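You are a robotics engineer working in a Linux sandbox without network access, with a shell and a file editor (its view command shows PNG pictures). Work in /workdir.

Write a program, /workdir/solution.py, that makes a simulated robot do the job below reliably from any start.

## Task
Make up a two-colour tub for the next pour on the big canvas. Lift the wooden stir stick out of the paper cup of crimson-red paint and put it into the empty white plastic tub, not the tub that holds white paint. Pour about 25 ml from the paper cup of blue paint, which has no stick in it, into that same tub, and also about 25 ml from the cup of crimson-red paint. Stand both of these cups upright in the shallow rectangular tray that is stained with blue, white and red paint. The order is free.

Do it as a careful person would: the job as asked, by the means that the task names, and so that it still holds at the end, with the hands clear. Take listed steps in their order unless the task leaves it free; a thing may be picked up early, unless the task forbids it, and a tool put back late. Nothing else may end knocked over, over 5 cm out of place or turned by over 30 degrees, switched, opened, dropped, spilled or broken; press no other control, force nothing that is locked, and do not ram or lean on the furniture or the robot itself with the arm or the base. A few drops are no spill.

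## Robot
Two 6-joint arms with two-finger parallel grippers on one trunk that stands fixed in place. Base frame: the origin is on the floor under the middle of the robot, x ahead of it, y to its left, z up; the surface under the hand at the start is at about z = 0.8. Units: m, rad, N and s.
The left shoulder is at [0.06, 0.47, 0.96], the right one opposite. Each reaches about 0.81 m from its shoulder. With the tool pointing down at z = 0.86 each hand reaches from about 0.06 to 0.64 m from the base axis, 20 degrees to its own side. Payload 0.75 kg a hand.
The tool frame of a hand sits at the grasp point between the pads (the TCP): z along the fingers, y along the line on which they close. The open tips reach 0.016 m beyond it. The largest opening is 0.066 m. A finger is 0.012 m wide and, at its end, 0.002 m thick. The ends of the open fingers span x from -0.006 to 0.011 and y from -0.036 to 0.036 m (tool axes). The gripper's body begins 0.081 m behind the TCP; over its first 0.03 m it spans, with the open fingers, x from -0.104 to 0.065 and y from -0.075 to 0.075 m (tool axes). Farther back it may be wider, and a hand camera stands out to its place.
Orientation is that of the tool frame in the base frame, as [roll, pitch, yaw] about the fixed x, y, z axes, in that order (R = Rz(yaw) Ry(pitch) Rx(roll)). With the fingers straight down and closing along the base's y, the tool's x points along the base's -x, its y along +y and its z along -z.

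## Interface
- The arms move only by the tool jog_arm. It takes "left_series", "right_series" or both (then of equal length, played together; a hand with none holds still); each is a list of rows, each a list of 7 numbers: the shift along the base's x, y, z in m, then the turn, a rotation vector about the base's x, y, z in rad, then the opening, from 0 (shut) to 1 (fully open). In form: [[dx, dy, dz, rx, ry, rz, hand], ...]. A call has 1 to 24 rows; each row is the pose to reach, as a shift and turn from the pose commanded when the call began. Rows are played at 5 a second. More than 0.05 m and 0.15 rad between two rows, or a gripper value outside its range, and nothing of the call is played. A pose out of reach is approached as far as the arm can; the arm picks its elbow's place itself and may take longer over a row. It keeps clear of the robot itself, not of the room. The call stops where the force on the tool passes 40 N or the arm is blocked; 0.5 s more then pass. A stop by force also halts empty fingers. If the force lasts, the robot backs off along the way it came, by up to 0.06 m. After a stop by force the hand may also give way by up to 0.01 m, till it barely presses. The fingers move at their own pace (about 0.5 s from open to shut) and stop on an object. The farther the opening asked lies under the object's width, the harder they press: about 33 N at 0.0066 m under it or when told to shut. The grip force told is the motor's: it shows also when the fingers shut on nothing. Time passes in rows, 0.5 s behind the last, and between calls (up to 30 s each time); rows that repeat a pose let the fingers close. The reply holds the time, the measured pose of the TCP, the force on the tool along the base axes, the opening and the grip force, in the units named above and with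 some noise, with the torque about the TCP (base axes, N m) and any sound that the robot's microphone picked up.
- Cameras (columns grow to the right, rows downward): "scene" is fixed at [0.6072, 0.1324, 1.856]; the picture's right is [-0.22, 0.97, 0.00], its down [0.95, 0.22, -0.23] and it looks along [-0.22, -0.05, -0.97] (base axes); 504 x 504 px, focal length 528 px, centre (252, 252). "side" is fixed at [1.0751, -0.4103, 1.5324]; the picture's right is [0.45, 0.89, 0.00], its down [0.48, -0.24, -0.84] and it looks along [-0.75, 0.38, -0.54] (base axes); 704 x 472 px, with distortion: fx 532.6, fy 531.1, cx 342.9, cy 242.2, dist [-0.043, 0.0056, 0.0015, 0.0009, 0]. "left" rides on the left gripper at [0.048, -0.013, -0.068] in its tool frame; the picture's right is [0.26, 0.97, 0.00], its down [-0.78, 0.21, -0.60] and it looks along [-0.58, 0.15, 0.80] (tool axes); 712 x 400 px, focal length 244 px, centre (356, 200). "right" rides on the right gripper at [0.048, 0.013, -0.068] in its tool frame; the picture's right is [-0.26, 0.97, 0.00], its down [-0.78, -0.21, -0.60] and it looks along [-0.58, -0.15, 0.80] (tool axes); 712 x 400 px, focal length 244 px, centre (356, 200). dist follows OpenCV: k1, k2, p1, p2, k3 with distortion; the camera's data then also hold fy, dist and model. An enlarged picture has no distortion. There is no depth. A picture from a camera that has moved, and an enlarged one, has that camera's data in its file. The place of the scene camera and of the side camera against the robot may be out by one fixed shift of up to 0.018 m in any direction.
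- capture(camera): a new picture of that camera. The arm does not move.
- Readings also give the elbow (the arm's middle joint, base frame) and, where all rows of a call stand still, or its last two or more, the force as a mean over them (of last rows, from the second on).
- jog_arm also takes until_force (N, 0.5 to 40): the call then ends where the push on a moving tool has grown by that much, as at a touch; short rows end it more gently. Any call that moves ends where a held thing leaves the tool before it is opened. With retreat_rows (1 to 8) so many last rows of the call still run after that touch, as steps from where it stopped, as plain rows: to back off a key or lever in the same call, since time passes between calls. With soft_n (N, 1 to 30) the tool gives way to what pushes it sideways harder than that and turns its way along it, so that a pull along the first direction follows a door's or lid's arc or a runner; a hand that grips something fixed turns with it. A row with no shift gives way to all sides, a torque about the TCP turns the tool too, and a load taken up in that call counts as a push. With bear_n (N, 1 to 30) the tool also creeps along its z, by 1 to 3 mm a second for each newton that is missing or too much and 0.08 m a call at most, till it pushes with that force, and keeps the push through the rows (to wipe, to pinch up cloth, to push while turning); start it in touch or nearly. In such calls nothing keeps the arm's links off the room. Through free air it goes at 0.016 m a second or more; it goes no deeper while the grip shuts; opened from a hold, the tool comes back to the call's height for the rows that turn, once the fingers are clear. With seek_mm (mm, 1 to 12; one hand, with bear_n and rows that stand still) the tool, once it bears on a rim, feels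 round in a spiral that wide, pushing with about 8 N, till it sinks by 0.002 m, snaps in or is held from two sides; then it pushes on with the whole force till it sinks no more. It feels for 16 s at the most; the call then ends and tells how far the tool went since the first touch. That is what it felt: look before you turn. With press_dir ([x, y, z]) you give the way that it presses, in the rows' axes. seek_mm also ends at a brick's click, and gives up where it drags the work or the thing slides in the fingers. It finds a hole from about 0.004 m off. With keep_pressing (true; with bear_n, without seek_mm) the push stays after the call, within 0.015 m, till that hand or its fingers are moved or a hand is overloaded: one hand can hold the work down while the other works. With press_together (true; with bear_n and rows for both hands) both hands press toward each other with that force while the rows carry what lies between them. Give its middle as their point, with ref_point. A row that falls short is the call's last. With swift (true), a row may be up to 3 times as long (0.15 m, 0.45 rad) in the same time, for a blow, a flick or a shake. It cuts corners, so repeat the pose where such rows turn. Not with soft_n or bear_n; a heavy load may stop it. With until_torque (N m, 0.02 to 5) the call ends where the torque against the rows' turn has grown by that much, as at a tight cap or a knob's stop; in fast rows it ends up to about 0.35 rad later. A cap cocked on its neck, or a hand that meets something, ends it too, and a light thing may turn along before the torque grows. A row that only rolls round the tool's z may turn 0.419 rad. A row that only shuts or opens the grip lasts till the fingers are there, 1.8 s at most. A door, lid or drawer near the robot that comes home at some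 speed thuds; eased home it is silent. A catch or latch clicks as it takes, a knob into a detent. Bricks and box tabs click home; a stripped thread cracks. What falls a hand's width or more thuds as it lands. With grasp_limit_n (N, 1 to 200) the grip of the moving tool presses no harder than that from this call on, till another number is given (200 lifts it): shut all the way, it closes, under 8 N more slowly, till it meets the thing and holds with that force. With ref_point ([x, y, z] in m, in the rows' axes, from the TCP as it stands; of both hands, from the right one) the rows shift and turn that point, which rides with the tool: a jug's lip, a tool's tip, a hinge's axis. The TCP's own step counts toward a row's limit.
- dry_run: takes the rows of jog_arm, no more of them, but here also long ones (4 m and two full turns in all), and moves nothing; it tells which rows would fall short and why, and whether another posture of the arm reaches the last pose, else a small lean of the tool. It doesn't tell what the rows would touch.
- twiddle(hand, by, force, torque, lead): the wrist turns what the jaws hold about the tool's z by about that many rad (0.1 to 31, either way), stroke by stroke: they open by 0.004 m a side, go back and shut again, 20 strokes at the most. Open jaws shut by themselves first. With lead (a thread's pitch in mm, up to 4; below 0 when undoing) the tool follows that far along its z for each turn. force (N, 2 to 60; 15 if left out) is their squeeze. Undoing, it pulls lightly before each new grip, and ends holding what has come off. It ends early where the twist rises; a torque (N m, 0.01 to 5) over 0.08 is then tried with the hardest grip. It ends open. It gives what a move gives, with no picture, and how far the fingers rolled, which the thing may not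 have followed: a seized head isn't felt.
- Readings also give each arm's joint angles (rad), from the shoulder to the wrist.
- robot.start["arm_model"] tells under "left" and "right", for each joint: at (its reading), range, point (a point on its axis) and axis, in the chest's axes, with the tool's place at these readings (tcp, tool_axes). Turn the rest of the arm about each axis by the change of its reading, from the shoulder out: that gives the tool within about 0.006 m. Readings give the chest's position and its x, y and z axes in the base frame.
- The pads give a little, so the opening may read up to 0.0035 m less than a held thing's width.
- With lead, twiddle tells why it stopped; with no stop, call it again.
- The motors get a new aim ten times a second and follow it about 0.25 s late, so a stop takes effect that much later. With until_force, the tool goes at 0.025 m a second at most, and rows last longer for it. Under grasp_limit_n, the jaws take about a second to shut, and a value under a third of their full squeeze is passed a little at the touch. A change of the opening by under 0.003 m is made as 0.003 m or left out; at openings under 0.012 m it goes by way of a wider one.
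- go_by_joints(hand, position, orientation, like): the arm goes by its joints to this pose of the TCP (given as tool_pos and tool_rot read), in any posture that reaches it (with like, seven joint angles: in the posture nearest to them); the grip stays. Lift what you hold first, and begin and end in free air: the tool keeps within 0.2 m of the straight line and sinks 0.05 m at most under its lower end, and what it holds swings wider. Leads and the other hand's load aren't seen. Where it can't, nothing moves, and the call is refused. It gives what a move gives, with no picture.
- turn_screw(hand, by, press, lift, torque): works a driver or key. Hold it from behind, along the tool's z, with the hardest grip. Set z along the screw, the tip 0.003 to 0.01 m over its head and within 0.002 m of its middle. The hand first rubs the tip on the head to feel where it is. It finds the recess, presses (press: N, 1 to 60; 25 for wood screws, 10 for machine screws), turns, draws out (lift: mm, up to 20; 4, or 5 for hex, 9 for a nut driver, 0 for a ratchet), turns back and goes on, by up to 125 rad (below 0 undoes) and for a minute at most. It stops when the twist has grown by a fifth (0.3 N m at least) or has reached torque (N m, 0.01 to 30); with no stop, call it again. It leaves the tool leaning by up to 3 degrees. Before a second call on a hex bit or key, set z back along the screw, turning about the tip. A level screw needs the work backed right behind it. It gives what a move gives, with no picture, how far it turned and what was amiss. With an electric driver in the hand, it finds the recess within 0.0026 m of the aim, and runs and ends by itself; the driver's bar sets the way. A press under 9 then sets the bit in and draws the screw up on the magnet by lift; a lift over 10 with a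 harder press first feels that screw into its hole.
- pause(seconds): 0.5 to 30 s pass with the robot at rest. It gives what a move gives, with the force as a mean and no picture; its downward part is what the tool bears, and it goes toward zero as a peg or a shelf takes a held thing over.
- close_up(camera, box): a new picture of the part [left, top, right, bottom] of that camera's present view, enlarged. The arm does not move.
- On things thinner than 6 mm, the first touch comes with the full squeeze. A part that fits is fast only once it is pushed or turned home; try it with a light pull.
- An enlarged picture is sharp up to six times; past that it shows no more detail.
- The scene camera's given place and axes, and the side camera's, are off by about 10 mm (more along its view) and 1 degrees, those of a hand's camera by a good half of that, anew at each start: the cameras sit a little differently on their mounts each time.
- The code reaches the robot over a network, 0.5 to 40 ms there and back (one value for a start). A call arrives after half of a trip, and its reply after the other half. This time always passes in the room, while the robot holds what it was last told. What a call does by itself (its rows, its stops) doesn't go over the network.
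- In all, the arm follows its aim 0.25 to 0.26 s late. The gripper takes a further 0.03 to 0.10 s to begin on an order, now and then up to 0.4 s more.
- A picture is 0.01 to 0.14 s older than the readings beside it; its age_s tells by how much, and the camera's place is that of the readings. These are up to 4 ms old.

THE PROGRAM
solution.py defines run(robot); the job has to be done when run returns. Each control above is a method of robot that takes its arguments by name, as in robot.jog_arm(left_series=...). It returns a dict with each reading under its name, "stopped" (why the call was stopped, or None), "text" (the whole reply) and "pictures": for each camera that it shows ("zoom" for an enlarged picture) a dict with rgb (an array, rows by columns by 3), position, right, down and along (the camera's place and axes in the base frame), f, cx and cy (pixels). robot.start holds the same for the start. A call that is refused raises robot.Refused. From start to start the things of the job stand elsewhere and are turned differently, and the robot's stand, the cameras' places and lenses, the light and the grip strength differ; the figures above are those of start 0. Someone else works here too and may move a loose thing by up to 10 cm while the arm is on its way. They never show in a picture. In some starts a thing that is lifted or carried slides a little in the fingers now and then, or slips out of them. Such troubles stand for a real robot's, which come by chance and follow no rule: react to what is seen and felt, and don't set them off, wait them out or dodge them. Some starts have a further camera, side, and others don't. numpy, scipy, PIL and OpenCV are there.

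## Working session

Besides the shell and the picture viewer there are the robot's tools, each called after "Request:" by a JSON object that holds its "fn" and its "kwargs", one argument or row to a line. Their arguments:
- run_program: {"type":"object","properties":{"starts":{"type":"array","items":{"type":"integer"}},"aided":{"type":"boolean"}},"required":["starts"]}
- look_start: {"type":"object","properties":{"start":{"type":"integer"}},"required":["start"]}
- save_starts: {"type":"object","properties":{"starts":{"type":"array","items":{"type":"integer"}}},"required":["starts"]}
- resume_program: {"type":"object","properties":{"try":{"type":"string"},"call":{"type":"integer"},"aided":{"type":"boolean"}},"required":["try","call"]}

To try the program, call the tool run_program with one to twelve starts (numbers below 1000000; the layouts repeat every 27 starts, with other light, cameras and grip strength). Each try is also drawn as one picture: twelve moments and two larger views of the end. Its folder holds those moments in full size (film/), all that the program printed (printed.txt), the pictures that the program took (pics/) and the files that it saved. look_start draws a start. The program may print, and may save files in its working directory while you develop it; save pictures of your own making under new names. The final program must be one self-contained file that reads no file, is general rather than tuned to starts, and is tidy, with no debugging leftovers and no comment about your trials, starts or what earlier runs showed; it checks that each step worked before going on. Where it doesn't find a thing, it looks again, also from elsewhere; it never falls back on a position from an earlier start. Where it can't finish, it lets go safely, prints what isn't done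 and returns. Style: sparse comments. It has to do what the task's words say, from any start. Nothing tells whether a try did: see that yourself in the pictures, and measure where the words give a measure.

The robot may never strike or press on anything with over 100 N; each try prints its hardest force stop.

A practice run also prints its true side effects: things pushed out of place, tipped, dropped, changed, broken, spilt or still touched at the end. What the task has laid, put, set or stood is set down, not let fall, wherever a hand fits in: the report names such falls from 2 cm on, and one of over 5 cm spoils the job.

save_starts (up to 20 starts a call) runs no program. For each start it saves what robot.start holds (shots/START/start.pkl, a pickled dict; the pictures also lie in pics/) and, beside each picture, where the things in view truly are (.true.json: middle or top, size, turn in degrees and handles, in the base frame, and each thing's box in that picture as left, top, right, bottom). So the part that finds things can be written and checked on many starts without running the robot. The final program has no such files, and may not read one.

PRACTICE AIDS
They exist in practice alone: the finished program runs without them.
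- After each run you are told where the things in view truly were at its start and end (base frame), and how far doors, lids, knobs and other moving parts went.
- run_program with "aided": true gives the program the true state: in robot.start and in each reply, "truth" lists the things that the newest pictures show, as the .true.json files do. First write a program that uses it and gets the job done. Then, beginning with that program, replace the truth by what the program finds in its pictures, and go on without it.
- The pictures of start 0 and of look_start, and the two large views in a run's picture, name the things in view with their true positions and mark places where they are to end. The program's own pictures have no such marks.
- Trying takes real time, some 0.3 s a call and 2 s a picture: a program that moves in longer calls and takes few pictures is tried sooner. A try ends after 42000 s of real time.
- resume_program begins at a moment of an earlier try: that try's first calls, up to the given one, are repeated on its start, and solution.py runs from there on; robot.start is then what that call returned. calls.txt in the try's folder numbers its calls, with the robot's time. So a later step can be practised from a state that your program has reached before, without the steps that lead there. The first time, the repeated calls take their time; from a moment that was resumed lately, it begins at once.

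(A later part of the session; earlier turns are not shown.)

```bash
cd /workdir; cat dev/p7_job.py
```

```text
# ---------------------------------------------------------------- the job

CUP_GRIP, STICK_GRIP = 35, 25
POUR_PITCHES = (72, 69, 66, 63, 76)
RELAY_PITCHES = (70, 66, 62, 56, 50, 45)
FILM = 1.5
ENOUGH = DOSE - 3


class Job:
    def __init__(self, robot):
        self.arms = [Arm(robot, "left"), Arm(robot, "right")]
        self.arm = None
        self.room = Room(robot)
        self.poured = dict.fromkeys(CUPS, -FILM)
        self.pours = dict.fromkeys(CUPS, 0)
        self.regrips = dict.fromkeys(CUPS, 0)

    def dosed(self, cup):
        return self.poured[cup] > ENOUGH or self.pours[cup] >= 4

    def undone(self):
        placed = [cup for cup in CUPS if {cup, TRAY} <= set(self.room.at) and self.room.in_tray(cup)]
        return (["putting the stick into the tub"] * (self.room.stick_in is not TUB)
                + [f"pouring from the {cup.name}" for cup in CUPS if self.poured[cup] <= ENOUGH]
                + [f"standing the {cup.name} in the tray" for cup in CUPS if cup not in placed])

    def advance(self):
        """Look round and do the next thing; False when nothing is left."""
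        for arm in self.arms:
            arm.park()
            if arm.mount is None:
                arm.find_camera()
        self.room.survey(self.arms)
        if self.arm is None:
            middle = np.mean([self.room.at[thing].p for thing in (RED, TUB, TRAY)], axis=0)
            arm = min(self.arms, key=lambda arm: norm(arm.kin.shoulder - middle))
            self.room.calibrate(arm)
            self.arm = arm
            return True
        DBG.tag = "stick"  #D
        stick = self.room.find_stick()
        cups = [cup for cup in CUPS if not (self.dosed(cup) and self.room.in_tray(cup))]
        if self.room.stick_in is not TUB:
            self.move_stick(self.arm, stick)
        elif cups:
            self.serve(self.arm, cups[0])
        else:
            return False
        return True

    # ------------------------------------------------------------ handling

    def sight(self, view, thing):
        """Where the hand camera sees a thing that should not have moved."""
        pose = self.room.seek(view, thing, self.room.at[thing].p, 0.03)
        if not pose:
            raise Trouble(f"the {thing.name} is not where it was")
        return pose.p

    def close_in(self, arm, grasp, grasp_in):
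        """Near a grasp along the fingers, correcting it from each picture on the way."""
        arm.opening = PINCH_OPENING
        DBG.tag = "high"  #D
        arm.go(raised(arm, grasp.back(0.08), HOVER))
        grasp = grasp_in(arm.view())
        DBG.tag = "near"  #D
        for _ in range(3):
            arm.reach(grasp.back(0.045), 0.01)
            last, grasp = grasp, grasp_in(arm.view())
            if norm(grasp.p - last.p) < 0.005:
                break
        arm.reach(grasp, 0.008)
        arm.origin = grasp

    def carry(self, arm, goal, *but):
        arm.follow(arm.postures(route(arm, goal, self.room.solids(arm.load, *but) + [CLUTTER])))
        if arm.load in CUPS and abs(arm.width - arm.seen_width) > 0.0004:
            self.check_cup(arm)

    def spot(self, arm, thing, R):
        """Bring the load to where the hand camera sees a thing beside it; seek the thing anew if it is gone."""
        DBG.tag = "spot " + thing.name  #D
        room = self.room
        for higher in (0, 0.02, 0, 0.04):
            score, pose = plan_look(arm, R, room.rim(thing), room.solids(thing, arm.load), higher=higher)
            DBG.log("look", thing.name, score)  #D
            if pose:
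                self.carry(arm, pose)
                view = arm.view()
                if room.seek(view, thing, room.at[thing].p, 0.03):
                    for cup in CUPS:
                        if cup is not arm.load and shown(view, room.rim(cup), room.solids(cup, arm.load)) > 0.8:
                            room.seek(view, cup, room.at[cup].p, 0.02)
                    return room.at[thing].p
            self.step_aside(arm)
        raise Trouble(f"the hand camera cannot see the {thing.name}")

    def step_aside(self, arm):
        pose = raised(arm, arm.pose, max(arm.pose.p[2], HOVER))
        turn = rz(-bearing(arm, pose.p) - arm.side * 0.1)
        self.carry(arm, Pose(arm.kin.shoulder + turn @ (pose.p - arm.kin.shoulder), turn @ pose.R))
        self.room.survey(self.arms)

    def release(self, arm):
        """Open a little and leave the way that disturbs the load least."""
        away = -arm.pose.R[:, 2] if arm.load is STICK else UP
        opening = 0.3 if arm.load is STICK else 0.4
        arm.load = None
        arm.grip(opening)
        arm.glide(arm.pose.shifted(away * 0.04), 0.008)

    def rise(self, arm):
        if arm.pose.p[2] < HOVER - 0.01:
            arm.glide(raised(arm, arm.pose, HOVER))

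    def recover(self, arm):
        for _ in range(3):
            try:
                return self.let_go(arm)
            except (Trouble, arm.robot.Refused) as trouble:
                print(trouble)

    def let_go(self, arm):
        """Put back what the hand still holds, and get clear."""
        if arm.load in CUPS:
            up = (arm.pose @ arm.hold.inv()).R[:, 2]
            if up[2] < 0.95:
                arm.glide(raised(arm, Pose(arm.pose.p, align(up, UP) @ arm.pose.R), max(arm.pose.p[2], HOVER)))
        if arm.load:
            if norm(arm.pose.p - arm.origin.p) > 0.05:
                self.carry(arm, plan_return(arm).shifted(UP * (0.1 if arm.load is STICK else 0.03)), RED)
            arm.reach(plan_return(arm), 0.008)
            self.release(arm)
        elif arm.opening < 0.3:
            arm.grip(0.4)
        self.rise(arm)

    # ------------------------------------------------------------ the stick

    def move_stick(self, arm, stick):
        room = self.room
        if not stick:
            raise Trouble("cannot find the stir stick")
        score, hold = plan_stick_grasp(arm, stick, room.solids(RED))
        DBG.log("stick grasp", score, hold.R[0])  #D
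        if score < -0.8:
            raise Trouble("the stick cannot be reached")

        def grasp_in(view):
            seen = find_leaning(view, RED, self.sight(view, RED))
            if not seen or seen.R[:, 0] @ stick.R[:, 0] < 0.95:
                raise Trouble("the stick is not where it was")
            return Pose(seen.p, stick.R) @ hold

        self.close_in(arm, stick @ hold, grasp_in)
        arm.grip(0, STICK_GRIP, 5)
        arm.load, arm.hold = STICK, hold
        DBG.held = "magenta stir stick"  #D
        arm.glide(arm.origin.shifted(UP * 0.05), 0.008)
        self.check_stick(arm)
        arm.wait(12)
        arm.glide(raised(arm, arm.origin, HOVER + 0.03), 0.01)
        room.stick_in = None
        self.spot(arm, TUB, plan_stick_drop(arm, room.at[TUB].p, room.solids(TUB))[1].R)
        DBG.tag = "stick over"  #D
        for _ in range(3):
            score, drop = plan_stick_drop(arm, room.at[TUB].p, room.solids(TUB))
            self.carry(arm, drop.shifted(UP * 0.135), TUB)
            self.check_stick(arm)
            tub = room.seek(arm.view(), TUB, room.at[TUB].p, 0.02)
            if tub:
                break
            self.step_aside(arm)
        else:
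            raise Trouble("the hand camera cannot see the tub")
        drop = plan_stick_drop(arm, tub.p, room.solids(TUB))[1]
        arm.reach(drop.shifted(UP * 0.125))
        arm.reach(drop, 0.008)
        self.release(arm)
        self.rise(arm)
        DBG.tag = "stick left"  #D
        view = arm.view()
        if find_leaning(view, TUB, self.sight(view, TUB)):
            room.stick_in = TUB

    def check_stick(self, arm):
        view = arm.view()
        view.pose = arm.mount
        if not stick_in_hand(view, arm.hold):
            raise Trouble("the stick is not in the hand")

    # ------------------------------------------------------------ the cups

    def serve(self, arm, cup):
        """Pour from a cup and stand it in the tray, or first bring it within easy reach."""
        score, (hold, azimuth) = plan_pinch(arm, self.room.at[cup].p, self.room.solids(cup), POUR_PITCHES)
        DBG.log("serve", cup.name, score)  #D
        if score < 0.3:
            return self.relay(cup)
        self.pick(arm, cup, hold, azimuth)
        if not self.dosed(cup):
            self.pour(arm, cup)
        slot = self.room.slot(arm, cup)
        tray = self.room.at[TRAY]
        azimuth = plan_stand(arm, arm.hold, tray.apply(slot), self.room.solids(cup))[1]
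        self.spot(arm, TRAY, rz(azimuth) @ arm.hold.R)
        self.stand(arm, cup, self.room.at[TRAY].apply(self.room.slot(arm, cup)))

    def relay(self, cup):
        """Set a cup down, with either arm, where the pouring arm can take it with steep fingers."""
        room = self.room
        rim, solids = room.at[cup].p, room.solids(cup)
        places = [*room.vacant(cup), room.at[TRAY].apply(room.slot(self.arm, cup))]
        places = [(min(plan_pinch(self.arm, place, solids, POUR_PITCHES[:1])[0], 0.6) - 0.5 * norm(place - rim), place)
                  for place in places if norm(place - self.arm.kin.shoulder) < 0.68 and 0.03 < norm(place - rim) < 0.3]
        places.sort(key=lambda option: -option[0])
        options = []
        for arm in self.arms:
            for pitch in RELAY_PITCHES:
                ease, (hold, azimuth) = plan_pinch(arm, rim, solids, [pitch])
                for worth, place in places if ease > 0.1 else ():
                    room_there = plan_stand(arm, hold, place, solids)[0]
                    if room_there > 0.3:
                        score = min(ease, worth, room_there, 0.4) + 0.01 * (pitch - RELAY_PITCHES[-1])
                        options.append((score, (arm, hold, azimuth, place)))
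                        break
        score, choice = best(options)
        if score < 0:
            raise Trouble(f"the {cup.name} is out of reach")
        arm, hold, azimuth, place = choice
        DBG.log("relay", arm.hand, score, np.degrees(math.asin(-hold.R[2, 2])), place)  #D
        if not arm.twist.any():
            return room.calibrate(arm)
        self.pick(arm, cup, hold, azimuth)
        self.stand(arm, cup, place)

    def pick(self, arm, cup, hold, azimuth):
        def grasp_at(rim):
            return Pose(rim, rz(azimuth)) @ hold

        self.close_in(arm, grasp_at(self.room.at[cup].p), lambda view: grasp_at(self.sight(view, cup)))
        arm.grip(0, CUP_GRIP, 6)
        arm.load, arm.hold, arm.first_hold, arm.seen_width = cup, hold, hold, 0.0
        DBG.held = "magenta paint cup" if cup is RED else "blue paint cup"  #D
        DBG.tag = "shut"  #D
        self.check_cup(arm)
        self.trust_hold(arm, 0.005)
        arm.origin, arm.first_hold = arm.pose, arm.hold
        arm.glide(arm.origin.shifted(UP * 0.035), 0.008)
        DBG.tag = "lifted"  #D
        self.check_cup(arm)
        self.trust_hold(arm, 0.006)

    def check_cup(self, arm):
        """See how the cup sits in the fingers now; gives the close-up, in the cup's frame."""
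        cup, moved = arm.load, abs(arm.width - arm.seen_width) > 0.0004
        if not 0.001 < arm.width < 0.014:
            arm.load = cup if arm.width > 0.001 else None
            raise Trouble(f"the fingers are not on the wall of the {cup.name}")
        view = arm.view(arm.hold.inv().apply(circle(24) * (CUP_RIM + 0.006)))
        view.pose, arm.seen_width = arm.mount, arm.width
        hold, sure = find_held(view, cup, arm.hold, 0.15 if moved else 0.002)
        DBG.hold(arm, hold, sure)  #D
        if sure < 0.45:
            raise Trouble(f"cannot see how the {cup.name} sits in the hand")
        arm.hold, view.pose = hold, hold @ arm.mount
        return view

    def trust_hold(self, arm, slack):
        """A cup that has slid or twisted in the fingers is set down and gripped anew."""
        slack *= 1 + self.regrips[arm.load] ** 2 / 6
        slid = pinch_depth(arm.first_hold) - pinch_depth(arm.hold)
        twisted = norm(rotvec(arm.hold.R @ arm.first_hold.R.T))
        DBG.log("trust", pinch_depth(arm.hold) * 1000, slid * 1000, math.degrees(twisted))  #D
        if not -1.6 * slack < slid < slack or twisted > 50 * slack:
            self.regrips[arm.load] += 1
            raise Trouble(f"the {arm.load.name} does not sit well in the fingers")

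    def stand(self, arm, cup, rim):
        DBG.tag = "stand"  #D
        score, azimuth = plan_stand(arm, arm.hold, rim, self.room.solids(cup))
        DBG.log("stand", rim, score)  #D
        if score < -0.2:
            raise Trouble(f"there is no room to set the {cup.name} down")
        self.carry(arm, Pose(rim + UP * 0.04, rz(azimuth)) @ arm.hold)
        self.check_cup(arm)
        goal = Pose(rim, rz(azimuth)) @ arm.hold
        arm.reach(goal.shifted(UP * 0.025), 0.008, 0.003)
        arm.reach(goal, 0.005, 0.003)
        DBG.placed(arm)  #D
        self.release(arm)
        self.rise(arm)

    # ------------------------------------------------------------ pouring

    def pour(self, arm, cup):
        """Tilt the cup till it can keep only what it held less the dose; measure, and top up if short."""
        for _ in range(6):
            score, azimuth = plan_pour(arm, self.room.at[TUB].p, self.room.solids(cup))
            DBG.log("pour", score)  #D
            if score < 0:
                raise Trouble("the tub is out of reach")
            tub = self.spot(arm, TUB, rz(azimuth) @ arm.hold.R)
            pourer = Pourer(self, arm, tub, azimuth)
            DBG.tag = "pour " + cup.name  #D
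            self.trust_hold(arm, 0.007)
            self.carry(arm, pourer.pose(0))
            self.trust_hold(arm, 0.007)
            left = pourer.measure()
            while not self.dosed(cup) and tub_is_at(arm.view(), tub):
                self.pours[cup] += 1
                total, self.poured[cup] = left + self.poured[cup], DOSE
                left = pourer.drain(total - DOSE)
                self.poured[cup] = total - left
                print(f"{cup.name}: {self.poured[cup]:.1f} ml poured")
            pourer.tilt_to(0)
            if self.dosed(cup):
                return
            self.step_aside(arm)
        raise Trouble("the tub does not stay under the cup")


class Pourer:
    """Tilts the held cup about its lip, over the tub."""

    def __init__(self, job, arm, tub, azimuth):
        self.job, self.arm, self.tub, self.azimuth = job, arm, tub, azimuth
        self.tilt, self.cling = 0.0, 0.005

    def pose(self, tilt):
        return pour_pose(self.arm, self.tub, self.azimuth, tilt)

    def up(self):
        return self.arm.hold.R @ self.arm.pose.R.T @ UP

    def tilt_to(self, tilt, step=0.05):
        tilts = self.tilt + (tilt - self.tilt) * eased(abs(tilt - self.tilt) / step)
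        self.arm.follow(self.arm.postures([self.pose(between) for between in tilts]))
        self.tilt = tilt

    def measure(self, guess=None):
        """Millilitres in the cup, from the paint's edge as it climbs the wall to just short of the lip."""
        tilt = 0.38 if guess is None else brim_tilt(guess) - 0.14
        for _ in range(3):
            self.tilt_to(tilt)
            self.arm.wait(2)
            view = self.job.check_cup(self.arm)
            up, level, sure = find_paint(view, self.arm.load, self.up())
            millilitres = volume(up, level)
            DBG.log("paint", np.degrees([tilt, math.acos(up[2]), heading(up), brim_tilt(millilitres)]), millilitres, sure)  #D
            if sure < 0.05:
                raise Trouble(f"cannot see the paint in the {self.arm.load.name}")
            if tilt > brim_tilt(millilitres) - 0.26:
                break
            tilt = brim_tilt(millilitres) - 0.13
        return millilitres

    def drain(self, keep):
        """Pour down to about so many millilitres and tell what is left; thick paint clings past its brim."""
        tilt = brim_tilt(keep) + self.cling
        self.tilt_to(tilt, 0.035)
        for _ in range(3):
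            short = tilt - math.acos(self.up()[2])
            if short > 0.005:
                self.tilt_to(self.tilt + short)
        DBG.drain(self, tilt)  #D
        self.arm.wait(15)
        DBG.drained(self)  #D
        self.tilt_to(tilt - 0.35, 0.08)
        self.arm.wait(3)
        self.tilt_to(0)
        self.arm.wait(8)
        left = self.measure(keep)
        self.cling = np.clip(tilt - brim_tilt(left), 0.0, self.cling + 0.05)
        return left


def run(robot):
    job, troubles = Job(robot), 0
    for _ in range(40):
        try:
            if troubles >= 14 or not job.advance():
                break
        except (Trouble, robot.Refused) as trouble:
            print(trouble)
            DBG.log("TROUBLE", trouble)  #D
            troubles += 1
            for arm in job.arms:
                job.recover(arm)
    for arm in job.arms:
        arm.park()
    print("Not done: " + "; ".join(job.undone()) if job.undone() else "Done.")
```

```bash
cd /workdir; cat dev/p1_base.py dev/p2_arm.py dev/p3_plan.py
```

```text
"""Two-colour tub: stick into the empty tub, 25 ml each of blue and crimson, both cups into the tray.

A cup is wider than the jaws, so it is pinched by its wall with the hand camera looking into it.
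The amount poured is measured from the paint's edge on the cup's wall.
"""
import copy
import math
from dataclasses import dataclass

import cv2
import numpy as np
from scipy.optimize import brentq, least_squares
from scipy.spatial.transform import Rotation

TABLE = 0.8
CUP_HEIGHT, CUP_RIM, CUP_FOOT = 0.078, 0.0355, 0.025
TRAY_SIZE, TRAY_FLOOR = (0.19, 0.125), 0.004
STICK_LENGTH, STICK_WIDTH = 0.15, 0.015
CANVAS_SIZE, CANVAS_HEIGHT = (0.61, 0.457), 0.108
DOSE = 25.0

UP = np.array([0.0, 0.0, 1.0])


@dataclass(frozen=True)
class Thing:
    """For a round vessel also its rim, its colour inside, and the foot and slope of a stick leaning in it."""
    name: str
    height: float
    radius: float = 0.0
    bead: float = 0.0
    content: str = ""
    floor: float = 0.0
    lean: float = 0.0


RED = Thing("crimson cup", CUP_HEIGHT, CUP_RIM, 0.0017, "red", 0.022, 0.96)
BLUE = Thing("blue cup", CUP_HEIGHT, CUP_RIM, 0.0017, "blue", 0.022, 0.96)
TUB = Thing("empty tub", 0.108, 0.0535, 0.001, "shade", 0.04, 0.85)
TRAY = Thing("tray", 0.022)
STICK = Thing("stir stick", 0.002)
CUPS = (BLUE, RED)


class Trouble(Exception):
    """A step did not work out."""


# ---------------------------------------------------------------- geometry

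def rx(a):
    c, s = math.cos(a), math.sin(a)
    return np.array([[1, 0, 0], [0, c, -s], [0, s, c]])


def ry(a):
    c, s = math.cos(a), math.sin(a)
    return np.array([[c, 0, s], [0, 1, 0], [-s, 0, c]])


def rz(a):
    c, s = math.cos(a), math.sin(a)
    return np.array([[c, -s, 0], [s, c, 0], [0, 0, 1]])


def rot(v):
    return cv2.Rodrigues(np.asarray(v, float))[0]


def rotvec(R):
    return Rotation.from_matrix(R).as_rotvec()


def norm(v):
    return float(np.linalg.norm(v))


def unit(v):
    return np.asarray(v, float) / norm(v)


def wrap(a):
    return (a + math.pi) % (2 * math.pi) - math.pi


def heading(v):
    return math.atan2(v[1], v[0])


def at_height(p, z):
    return np.array([p[0], p[1], z])


def align(a, b):
    """The least rotation that takes direction a to direction b."""
    c = np.cross(a, b)
    return rot(c / max(norm(c), 1e-12) * math.atan2(norm(c), np.dot(a, b)))


def circle(n):
    a = np.arange(n) * 2 * math.pi / n
    return np.stack([np.cos(a), np.sin(a), 0 * a], 1)


@dataclass
class Pose:
    p: np.ndarray
    R: np.ndarray

    def __matmul__(self, other):
        return Pose(self.p + self.R @ other.p, self.R @ other.R)

    def inv(self):
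        return Pose(-self.R.T @ self.p, self.R.T)

    def apply(self, points):
        return np.asarray(points) @ self.R.T + self.p

    def shifted(self, d):
        return Pose(self.p + d, self.R)

    def back(self, distance):
        return self.shifted(-self.R[:, 2] * distance)


def tool_frame(azimuth, pitch, roll):
    """Fingers toward azimuth, pitched down; roll pi puts the hand camera on top."""
    return rz(azimuth) @ ry(pitch) @ rx(roll) @ ry(math.pi / 2)


# ---------------------------------------------------------------- arms

JOINTS = [0, 1, 3, 4, 5, 6]
PARKED = np.array([-0.3, -0.3, 1.5, 0.0, 1.8, 1.2])


class Kinematics:
    def __init__(self, start, hand):
        model = start["arm_model"][hand]
        points = np.array(model["point"])
        self.shoulder = np.array(start["chest position"]) + points[1]
        self.upper = norm(points[3] - points[1])
        self.fore = norm(points[5] - points[3])
        self.hand = norm(np.array(model["tcp"]) - points[5])
        self.sign = round(model["axis"][0][2])
        self.low, self.high = np.array(model["range"])[JOINTS].T
        elbow = rz(-self.sign * model["at"][0]) @ (points[3] - points[1])
        self.bend = math.atan2(elbow[0], elbow[2]) - model["at"][1]

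    def forward(self, q):
        turn = rz(self.sign * q[0])
        fore = turn @ ry(q[1] + q[2] - math.pi / 2)
        wrist = self.shoulder + turn @ ry(q[1] + self.bend)[:, 2] * self.upper + fore[:, 0] * self.fore
        R = fore @ rx(self.sign * q[3]) @ tool_frame(0, q[4], self.sign * q[5])
        return Pose(wrist + R[:, 2] * self.hand, R)

    def inverse(self, pose):
        """Joint angles with the wrist bent down, well away from stops and singular postures."""
        w = pose.p - pose.R[:, 2] * self.hand - self.shoulder
        c = (w @ w - self.upper ** 2 - self.fore ** 2) / (2 * self.upper * self.fore)
        if not -1 < c < math.cos(0.4):
            return None
        knee, azimuth = math.acos(c), heading(w)
        lean = math.atan2(math.hypot(w[0], w[1]), w[2]) - math.atan2(
            self.fore * math.sin(knee), self.upper + self.fore * c)
        M = (rz(azimuth) @ ry(lean + knee - math.pi / 2)).T @ pose.R @ ry(-math.pi / 2)
        q = np.array([self.sign * azimuth, lean - self.bend, knee + self.bend,
                      self.sign * math.atan2(M[1, 0], -M[2, 0]), math.acos(np.clip(M[0, 0], -1, 1)),
                      self.sign * math.atan2(M[0, 1], M[0, 2])])
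        ok = q[4] > 0.15 and np.all(q > self.low + 0.03) and np.all(q < self.high - 0.03)
        return q if ok else None

    def ease(self, q):
        """How far a posture is from the arm's limits: 1 is comfortable, 0 barely usable."""
        if q is None:
            return -1.0
        stops = min(np.min(q - self.low), np.min(self.high - q))
        return min(1.0, (q[2] - self.bend - 0.5) / 0.4, (q[4] - 0.3) / 0.3, (stops - 0.12) / 0.2,
                   (2.2 - abs(q[3])) / 0.4)


class Arm:
    def __init__(self, robot, hand):
        self.robot, self.hand = robot, hand
        self.kin = Kinematics(robot.start, hand)
        self.side = -self.kin.sign
        self.twist = np.zeros(3)
        self.opening = 1.0
        self.read(robot.start)
        self.friction = np.ones(6)
        self.aim, self.play = self.q.copy(), self.band(self.q) / 2
        self.mount = self.load = self.hold = self.first_hold = self.seen_width = self.origin = None

    def read(self, reply):
        self.q = np.array(reply[self.hand + "_joint angles"])[JOINTS]
        self.width = reply[self.hand + "_gripper_width"]
        self.reading = Pose(np.array(reply[self.hand + "_tool_pos"]),
                            Rotation.from_euler("xyz", reply[self.hand + "_tool_rot"]).as_matrix())
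        DBG.reply(self, reply)  #D

    @property
    def pose(self):
        """The reading, corrected by the twist that the hand camera has revealed."""
        return Pose(self.reading.p, self.reading.R @ rot(self.twist))

    def solve(self, pose):
        return self.kin.inverse(Pose(pose.p, pose.R @ rot(-self.twist)))

    def ease(self, pose):
        return self.kin.ease(self.solve(pose))

    def band(self, q):
        """How far each joint's aim must turn back before friction lets the joint follow."""
        tool = self.kin.forward(q)
        reach = norm((tool.p - tool.R[:, 2] * 0.15 - self.kin.shoulder)[:2])
        return self.friction * np.array([0.005, 0.012 + 0.055 * reach, 0.013, 0.004, 0.005, 0.005])

    def send(self, aims, **options):
        origin, band = self.kin.forward(self.aim), self.band(aims[-1])
        rows, play = [], self.play
        for last, aim in zip([self.aim] + aims, aims):
            pose = self.kin.forward(aim)
            rows.append([*(pose.p - origin.p).tolist(), *rotvec(pose.R @ origin.R.T).tolist(), self.opening])
            play = np.clip(play - (aim - last), 0, self.band(aim))
        change = aims[-1] - self.aim
        expected = self.q + change + play - self.play
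        reply = self.robot.jog_arm(**{self.hand + "_series": rows}, **options)
        self.read(reply)
        if reply["stopped"]:
            self.aim, self.play = self.q.copy(), band / 2
            if "left the tool" in reply["stopped"]:
                self.load = None
            raise Trouble(f"the {self.hand} arm was stopped: {reply['stopped']}")
        for joint in (1, 2):
            crossed = (play - self.play)[joint] / band[joint]
            if abs(crossed) > 0.7 and np.abs(change).max() < 0.25:
                surprise = (self.q - expected)[joint] * np.sign(crossed) / band[joint]
                self.friction[joint] = np.clip(self.friction[joint] * (1 + 0.6 * surprise), 0.5, 2)
        self.aim, self.play = aims[-1], play

    def follow(self, path):
        """Play joint postures, leading each joint across its friction band."""
        offset = self.q - self.aim - self.play
        play, last, aims = self.play, self.q, [self.aim]
        for i, q in enumerate(path):
            ahead = path[min(i + 2, len(path) - 1)] - last
            goal = np.where(ahead > 0.002, 0, np.where(ahead < -0.002, self.band(q), play))
            play = goal if i == len(path) - 1 else play + np.clip(goal - play, -0.025, 0.025)
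            last = q
            aims += self.split(aims[-1], q - offset - play)
        rows = aims[1:]
        for part in np.array_split(np.array(rows), math.ceil(len(rows) / 24)):
            self.send(list(part))

    def split(self, a, b):
        A, B = self.kin.forward(a), self.kin.forward(b)
        n = max(1, math.ceil(max(norm(B.p - A.p) / 0.042, norm(rotvec(B.R @ A.R.T)) / 0.135)))
        return [a + (b - a) * k / n for k in range(1, n + 1)]

    def postures(self, poses):
        path = [self.solve(pose) for pose in poses]
        if any(q is None for q in path) or np.abs(np.diff([self.q] + path, axis=0)).max() > 0.6:
            raise Trouble(f"the {self.hand} arm cannot follow this path")
        return path

    def glide(self, goal, step=0.015):
        self.follow(self.postures(straight(self.pose, goal, step)))

    def settle(self, goal, within):
        """Nudge the aim until the readings agree with the goal."""
        q = self.postures([goal])[0]
        for _ in range(6):
            if norm(self.pose.p - goal.p) < within and norm(rotvec(self.pose.R @ goal.R.T)) < 0.025:
                return
            self.follow([(self.q + q) / 2, q])

    def reach(self, goal, step=0.015, within=0.002):
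        self.glide(goal, step)
        self.settle(goal, within)
        DBG.miss(self, goal)  #D

    def swing(self, q):
        """Move by the joints."""
        far = max(norm(self.kin.forward(q).p - self.reading.p) / 0.03, np.abs(q - self.q).max() / 0.1)
        self.follow([self.q + (q - self.q) * s for s in eased(far)])

    def go(self, goal):
        q = self.solve(goal)
        if q is None:
            raise Trouble(f"the {self.hand} arm cannot reach this pose")
        self.swing(q)

    def park(self):
        if np.abs(self.q - PARKED).max() > 0.1:
            self.swing(PARKED)

    def grip(self, opening, force=None, rows=3):
        self.opening = opening
        self.send([self.aim] * rows, **({"grasp_limit_n": force} if force else {}))

    def wait(self, seconds):
        self.read(self.robot.pause(seconds=seconds))

    def find_camera(self):
        picture = self.robot.capture(camera=self.hand)["pictures"][self.hand]
        mount, sure = find_mount(picture, self.reading, self.width)
        DBG.log("mount", self.hand, mount.p, sure)  #D
        if sure < 0.5:
            raise Trouble(f"the {self.hand} camera does not show the fingers")
        self.mount = mount

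    def window(self):
        """A view that tells only which pixels the fingers and a held cup leave free."""
        picture = self.robot.start["pictures"][self.hand]
        view = hand_view({**picture, "rgb": np.full_like(picture["rgb"], 255)}, self.mount, self.width)
        view.clear[int(view.project(UP * 0.016)[1]):] = 0
        return self.beside_cup(view)

    def beside_cup(self, view):
        return view.without(self.hold.inv().apply(CUP_POINTS * [1.08, 1.08, 1])) if self.load in CUPS else view

    def view(self, around=None):
        """A picture from the hand; with points given in the tool frame, a close-up of them."""
        if around is None:
            reply = self.robot.capture(camera=self.hand)
        else:
            reply = self.robot.close_up(camera=self.hand, box=self.window().box(around))
        DBG.pic(DBG.tag, reply, self)  #D
        view = hand_view(next(iter(reply["pictures"].values())), self.mount, self.width)
        if around is None:
            view = self.beside_cup(view)
        view.pose = self.pose @ self.mount
        return view


def eased(steps):
    """Fractions of a move that starts and ends gently."""
    n = max(2, math.ceil(steps * 1.3))
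    s = np.arange(1, n + 1) / n
    return s - 0.6 * np.sin(2 * math.pi * s) / (2 * math.pi)


def straight(a, b, step):
    turn = rotvec(b.R @ a.R.T)
    return [Pose(a.p + (b.p - a.p) * s, rot(turn * s) @ a.R)
            for s in eased(max(norm(b.p - a.p) / step, norm(turn) / (4 * step)))]


# ---------------------------------------------------------------- planning

HOVER = TABLE + 0.215
PINCH_OPENING = 0.45
FINGERTIP = np.array([0.0025, 0, 0.016])
TAPER = math.atan2(CUP_RIM - CUP_FOOT, CUP_HEIGHT)


def lattice(xs, ys, zs):
    return np.array([(x, y, z) for x in xs for y in ys for z in zs])


CUP_POINTS = np.vstack([circle(12) * CUP_RIM, circle(12) * (CUP_RIM + CUP_FOOT) / 2 - UP * CUP_HEIGHT / 2,
                        circle(12) * CUP_FOOT - UP * CUP_HEIGHT])
STICK_POINTS = lattice((-STICK_WIDTH / 2, STICK_WIDTH / 2), [0], np.linspace(0, STICK_LENGTH, 8))
BODY_POINTS = np.vstack([
    lattice((-0.022, 0.025), np.linspace(-0.075, 0.075, 7), (-0.078, -0.11)),
    lattice((-0.106, -0.083, -0.06), (-0.022, 0.022), (-0.095, -0.135)),
    lattice((0.04, 0.065), (-0.025, 0.025), (-0.065, -0.09)),
    lattice((-0.035, 0.035), (-0.035, 0.035), (-0.14, -0.17, -0.2, -0.23))])


def hand_points(opening):
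    sections = ((0.016, -0.006, 0.011, 0.003), (-0.005, -0.011, 0.015, 0.012),
                (-0.03, -0.018, 0.021, 0.024), (-0.055, -0.024, 0.026, 0.033))
    fingers = [(x, s * (opening * 0.033 + y), z) for z, x0, x1, thick in sections
               for x in (x0, x1) for y in (0, thick) for s in (-1, 1)]
    return np.vstack([BODY_POINTS, fingers])


def laden_points(load, hold):
    return np.vstack([hand_points(0.1), hold.inv().apply(STICK_POINTS if load is STICK else CUP_POINTS)])


@dataclass
class Solid:
    """An upright cylinder, or with half-sizes a box, that stands on the table."""
    centre: np.ndarray
    top: float
    radius: float = 0.0
    half: tuple = (0.0, 0.0)
    yaw: float = 0.0

    def distance(self, points):
        d = np.abs((points[:, :2] - self.centre[:2]) @ rz(self.yaw)[:2, :2]) - self.half
        flat = np.linalg.norm(np.maximum(d, 0), axis=1) + np.minimum(d.max(1), 0) - self.radius
        over = points[:, 2] - self.top
        return np.hypot(np.maximum(flat, 0), np.maximum(over, 0)) + np.minimum(np.maximum(flat, over), 0)


def clearance(poses, points, solids):
    swept = np.vstack([pose.apply(points) for pose in poses])
    return min(float(solid.distance(swept).min()) for solid in solids)


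def merit(arm, poses, points, solids):
    """Over 0 where all poses can be reached without touching anything; 1 where that is easy."""
    ease = 1.0
    for pose in poses:
        ease = min(ease, arm.ease(pose))
        if ease < 0:
            return -1.0
    return min(0.3 + 0.7 * ease, (clearance(poses, points, solids) - 0.006) / 0.025)


def best(options):
    """The (score, choice) with the highest score."""
    return max(options, key=lambda option: option[0], default=(-1.0, None))


def bearing(arm, p):
    return heading(p - arm.kin.shoulder)


def best_azimuth(arm, p, rate):
    """The way for the fingers to point at p; all keep the wrist's roll on one side of its stop."""
    options = []
    for turn in np.radians(np.arange(10, 131, 8)):
        azimuth = bearing(arm, p) - arm.side * turn
        options.append((rate(azimuth) - 0.05 * abs(turn - 0.5), azimuth))
    return best(options)


def raised(arm, pose, z):
    """The pose at height z, drawn toward the shoulder as far as the reach demands."""
    inward = unit(at_height(arm.kin.shoulder - pose.back(arm.kin.hand).p, 0))
    for pull in np.arange(0, 0.2, 0.005):
        goal = Pose(at_height(pose.p, z) + inward * pull, pose.R)
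        q = arm.solve(goal)
        if q is not None and q[2] - arm.kin.bend > 0.62:
            return goal
    return Pose(at_height(pose.p, z), pose.R)


def shown(view, points, solids):
    """The share of the points that the view shows, with none of the solids in front."""
    rays = points[:, None] + (view.pose.p - points)[:, None] * np.linspace(0.03, 0.6, 12)[:, None]
    free = np.all([solid.distance(rays.reshape(-1, 3)).reshape(len(points), -1) > 0 for solid in solids], axis=(0, 2))
    return float((view.at(view.clear, points[None])[0] * free).mean())


def plan_look(arm, R, points, solids, asides=(0.3, 0.5, 0.7), higher=0.0):
    """A pose, turned from R about the vertical, whose camera sees the points to one side of the fingers."""
    window, target = arm.window(), points.mean(0)
    options = []
    for turn, aside, z in lattice(np.radians(np.arange(-60, 61, 15)), asides, higher + np.array([0.01, 0.05, 0.09])):
        turned = rz(turn) @ R
        ray, camera = turned @ [-0.15, aside * arm.side, 1], turned @ arm.mount.p
        p = target - ray * (target[2] - HOVER - z - camera[2]) / ray[2] - camera
        pose = raised(arm, Pose(p, turned), HOVER + z)
        q = arm.solve(pose)
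        if arm.kin.ease(q) > 0.15 and (arm.load is None or abs(q[5] - arm.q[5]) < 2.5):
            window.pose = pose @ arm.mount
            options.append((shown(window, points, solids) - 0.06 * abs(turn) - 0.5 * z - 0.05 * abs(aside), pose))
    return best(options)


def plan_overlook(arm, turn, outlines):
    """A high pose, the fingers turned so far inward, whose camera shows most outlines whole and near."""
    window, options = arm.window(), []
    for p in lattice(np.arange(0.22, 0.56, 0.03), arm.side * np.arange(0, 0.45, 0.04), HOVER + np.array([0.06, 0.14])):
        pose = Pose(p, tool_frame(bearing(arm, p) - arm.side * turn, 0.95, math.pi))
        if arm.ease(pose) > 0.3:
            window.pose = pose @ arm.mount
            worth = sum(window.at(window.clear, outline[None]).mean() ** 6
                        * ramp(norm(outline.mean(0) - window.pose.p), 0.6, 0.36) for outline in outlines)
            options.append((worth - p[2], pose))
    return best(options)[1]


def sweep(arm, a, b, step=0.02):
    """Poses from a to b round the shoulder, turning about the vertical so that a cup stays upright."""
    origin = at_height(arm.kin.shoulder, 0)
    polar = []
    for pose in (a, b):
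        wrist = pose.back(arm.kin.hand).p - origin
        polar.append(np.array([heading(wrist), norm(wrist[:2]), wrist[2],
                               wrap(heading(pose.R[:, 2]) - heading(wrist))]))
    change = polar[1] - polar[0]
    yaw = change[0] + change[3]
    rest = rotvec((rz(yaw) @ a.R).T @ b.R)
    poses = []
    for s in eased(max(norm(b.p - a.p) / step, abs(yaw) / (4 * step), norm(rest) / (4 * step))):
        azimuth, radius, z, _ = polar[0] + change * s
        R = rz(yaw * s) @ a.R @ rot(rest * s)
        poses.append(Pose(origin + rz(azimuth) @ [radius, 0, z] + R[:, 2] * arm.kin.hand, R))
    return poses


def route(arm, goal, solids):
    """Poses that take the load up as far as the things in the way demand, across, and down to goal."""
    start, points = arm.pose, laden_points(arm.load, arm.hold)
    for z in np.arange(min(start.p[2], goal.p[2]), TABLE + 0.36, 0.015):
        a, b = (raised(arm, pose, z) if pose.p[2] < z - 0.004 else pose for pose in (start, goal))
        across = sweep(arm, a, b)
        if clearance(across, points, solids) > min(0.025, clearance([goal], points, solids) - 0.003):
            return ([] if a is start else straight(start, a, 0.012)) + across + (
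                [] if b is goal else straight(b, goal, 0.012))
    raise Trouble(f"there is no free way for the {arm.load.name}")


def pinch_hold(arm, pitch):
    """The tool in the cup's frame (origin amid the rim, x the way the fingers point).

    The finger reaches only so deep that it spans a short chord of the curved wall, amid the wall's
    nearest part; across a long chord the squeeze would twist the cup out of true.
    """
    c, s, slope = math.cos(pitch), math.sin(pitch), math.tan(pitch - 0.23)
    depth = min(0.031, (0.035 - 0.012 * s) * slope - 0.006 * c)
    ahead = (depth + 0.006 * c) / slope / 2
    R = tool_frame(0, pitch, math.pi)
    tcp = np.array([ahead - 0.005, 0, -depth]) - R @ FINGERTIP
    return Pose(np.array([0, -arm.side * 0.0325, 0]), rx(arm.side * TAPER)) @ Pose(tcp, R)


def pinch_depth(hold):
    return -hold.apply(FINGERTIP)[2]


def plan_stand(arm, hold, rim, solids):
    """The azimuth for taking up or setting down a cup whose rim's middle is at rim."""
    hand, laden = hand_points(PINCH_OPENING), laden_points(RED, hold)

    def rate(azimuth):
        low = Pose(rim, rz(azimuth)) @ hold
        lifted = low.shifted(UP * 0.04)
        score = merit(arm, [low, lifted, low.back(0.045)], hand, solids)
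        if score > 0:
            score = min(score, 0.5 + merit(arm, straight(lifted, raised(arm, low, HOVER), 0.06), laden, solids))
        return score

    return best_azimuth(arm, rim, rate)


def plan_pinch(arm, rim, solids, pitches):
    """The hold and the grasp for a standing cup, at the first of the pitches that the arm manages well."""
    options = []
    for pitch in pitches:
        hold = pinch_hold(arm, math.radians(pitch))
        score, azimuth = plan_stand(arm, hold, rim, solids)
        options.append((score, (hold, azimuth)))
        if score > 0.38:
            break
    return best(options)


def plan_return(arm):
    """The tool's pose for setting the load back; a cup that has slid comes as upright as the arm can bring it."""
    if arm.load is STICK:
        return arm.origin
    foot = (arm.origin @ arm.first_hold.inv()).apply(-UP * CUP_HEIGHT)
    lean = rotvec(align((arm.origin @ arm.hold.inv()).R[:, 2], UP))
    for share in (1, 0.7, 0.4, 0):
        R = rot(share * lean) @ arm.origin.R
        base = arm.hold.inv().apply(circle(12) * CUP_FOOT - UP * CUP_HEIGHT) @ R.T
        pose = Pose(foot - at_height(base.mean(0), base[:, 2].min()), R)
        if all(arm.solve(pose.shifted(UP * lift)) is not None for lift in (0, 0.03)):
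            break
    return pose


def pour_pose(arm, tub, azimuth, tilt):
    """The tool's pose with the cup tilted and its lip over the middle of the tub, as low as is safe."""
    R = rz(azimuth) @ rx(-arm.side * tilt)
    lip = np.array([0, arm.side * CUP_RIM, 0])
    drop = -((CUP_POINTS - lip) @ R.T)[:, 2].min()
    return Pose(tub + UP * (0.028 + drop) - R @ lip, R) @ arm.hold


def plan_pour(arm, tub, solids):
    tilts = np.radians([0, 20, 40, 60, 80])
    return best_azimuth(arm, tub, lambda azimuth: merit(
        arm, [pour_pose(arm, tub, azimuth, tilt) for tilt in tilts], hand_points(0.1), solids))


def plan_stick_grasp(arm, stick, solids):
    """A hold on the faces of a leaning stick, near its clean end."""
    options = []
    for slant in np.radians([0, 15, -15, 30, -30, 45, -45]):
        for roll in (0, math.pi):
            hold = Pose(UP * 0.012, ry(slant) @ rz(roll))
            grasp = stick @ hold
            poses = [grasp, grasp.back(0.04), grasp.shifted(UP * 0.05), raised(arm, grasp, HOVER + 0.03)]
            options.append((merit(arm, poses, hand_points(PINCH_OPENING), solids) - abs(slant), hold))
    return best(options)


def plan_stick_drop(arm, tub, solids):
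    """The tool's pose with the stick on the tub's floor, steep enough for the fingers to clear the rim."""
    options = []
    for turn in np.radians(np.arange(-120, 121, 15)):
        toward, tilt = bearing(arm, tub) + math.pi + turn, math.radians(66)
        R = stick_axes(toward, tilt)
        foot = tub + UP * (0.007 - TUB.height) - rz(toward)[:, 0] * 0.02
        pose = Pose(foot - R[:, 2] * STICK_LENGTH, R) @ arm.hold
        score = merit(arm, [pose, pose.shifted(UP * 0.135), pose.back(0.05)], hand_points(0.3), solids)
        options.append((score - 0.2 * abs(turn), pose))
    return best(options)


def stick_axes(toward, tilt):
    """Axes of a stick whose clean end rises toward a heading: z to the painted end, y out of a face."""
    c, s = np.cos(toward), np.sin(toward)
    down = -np.stack([c * np.cos(tilt), s * np.cos(tilt), np.sin(tilt)], -1)
    across = np.stack([-s, c, 0 * c], -1)
    return np.stack([across, np.cross(down, across), down], -1)
```

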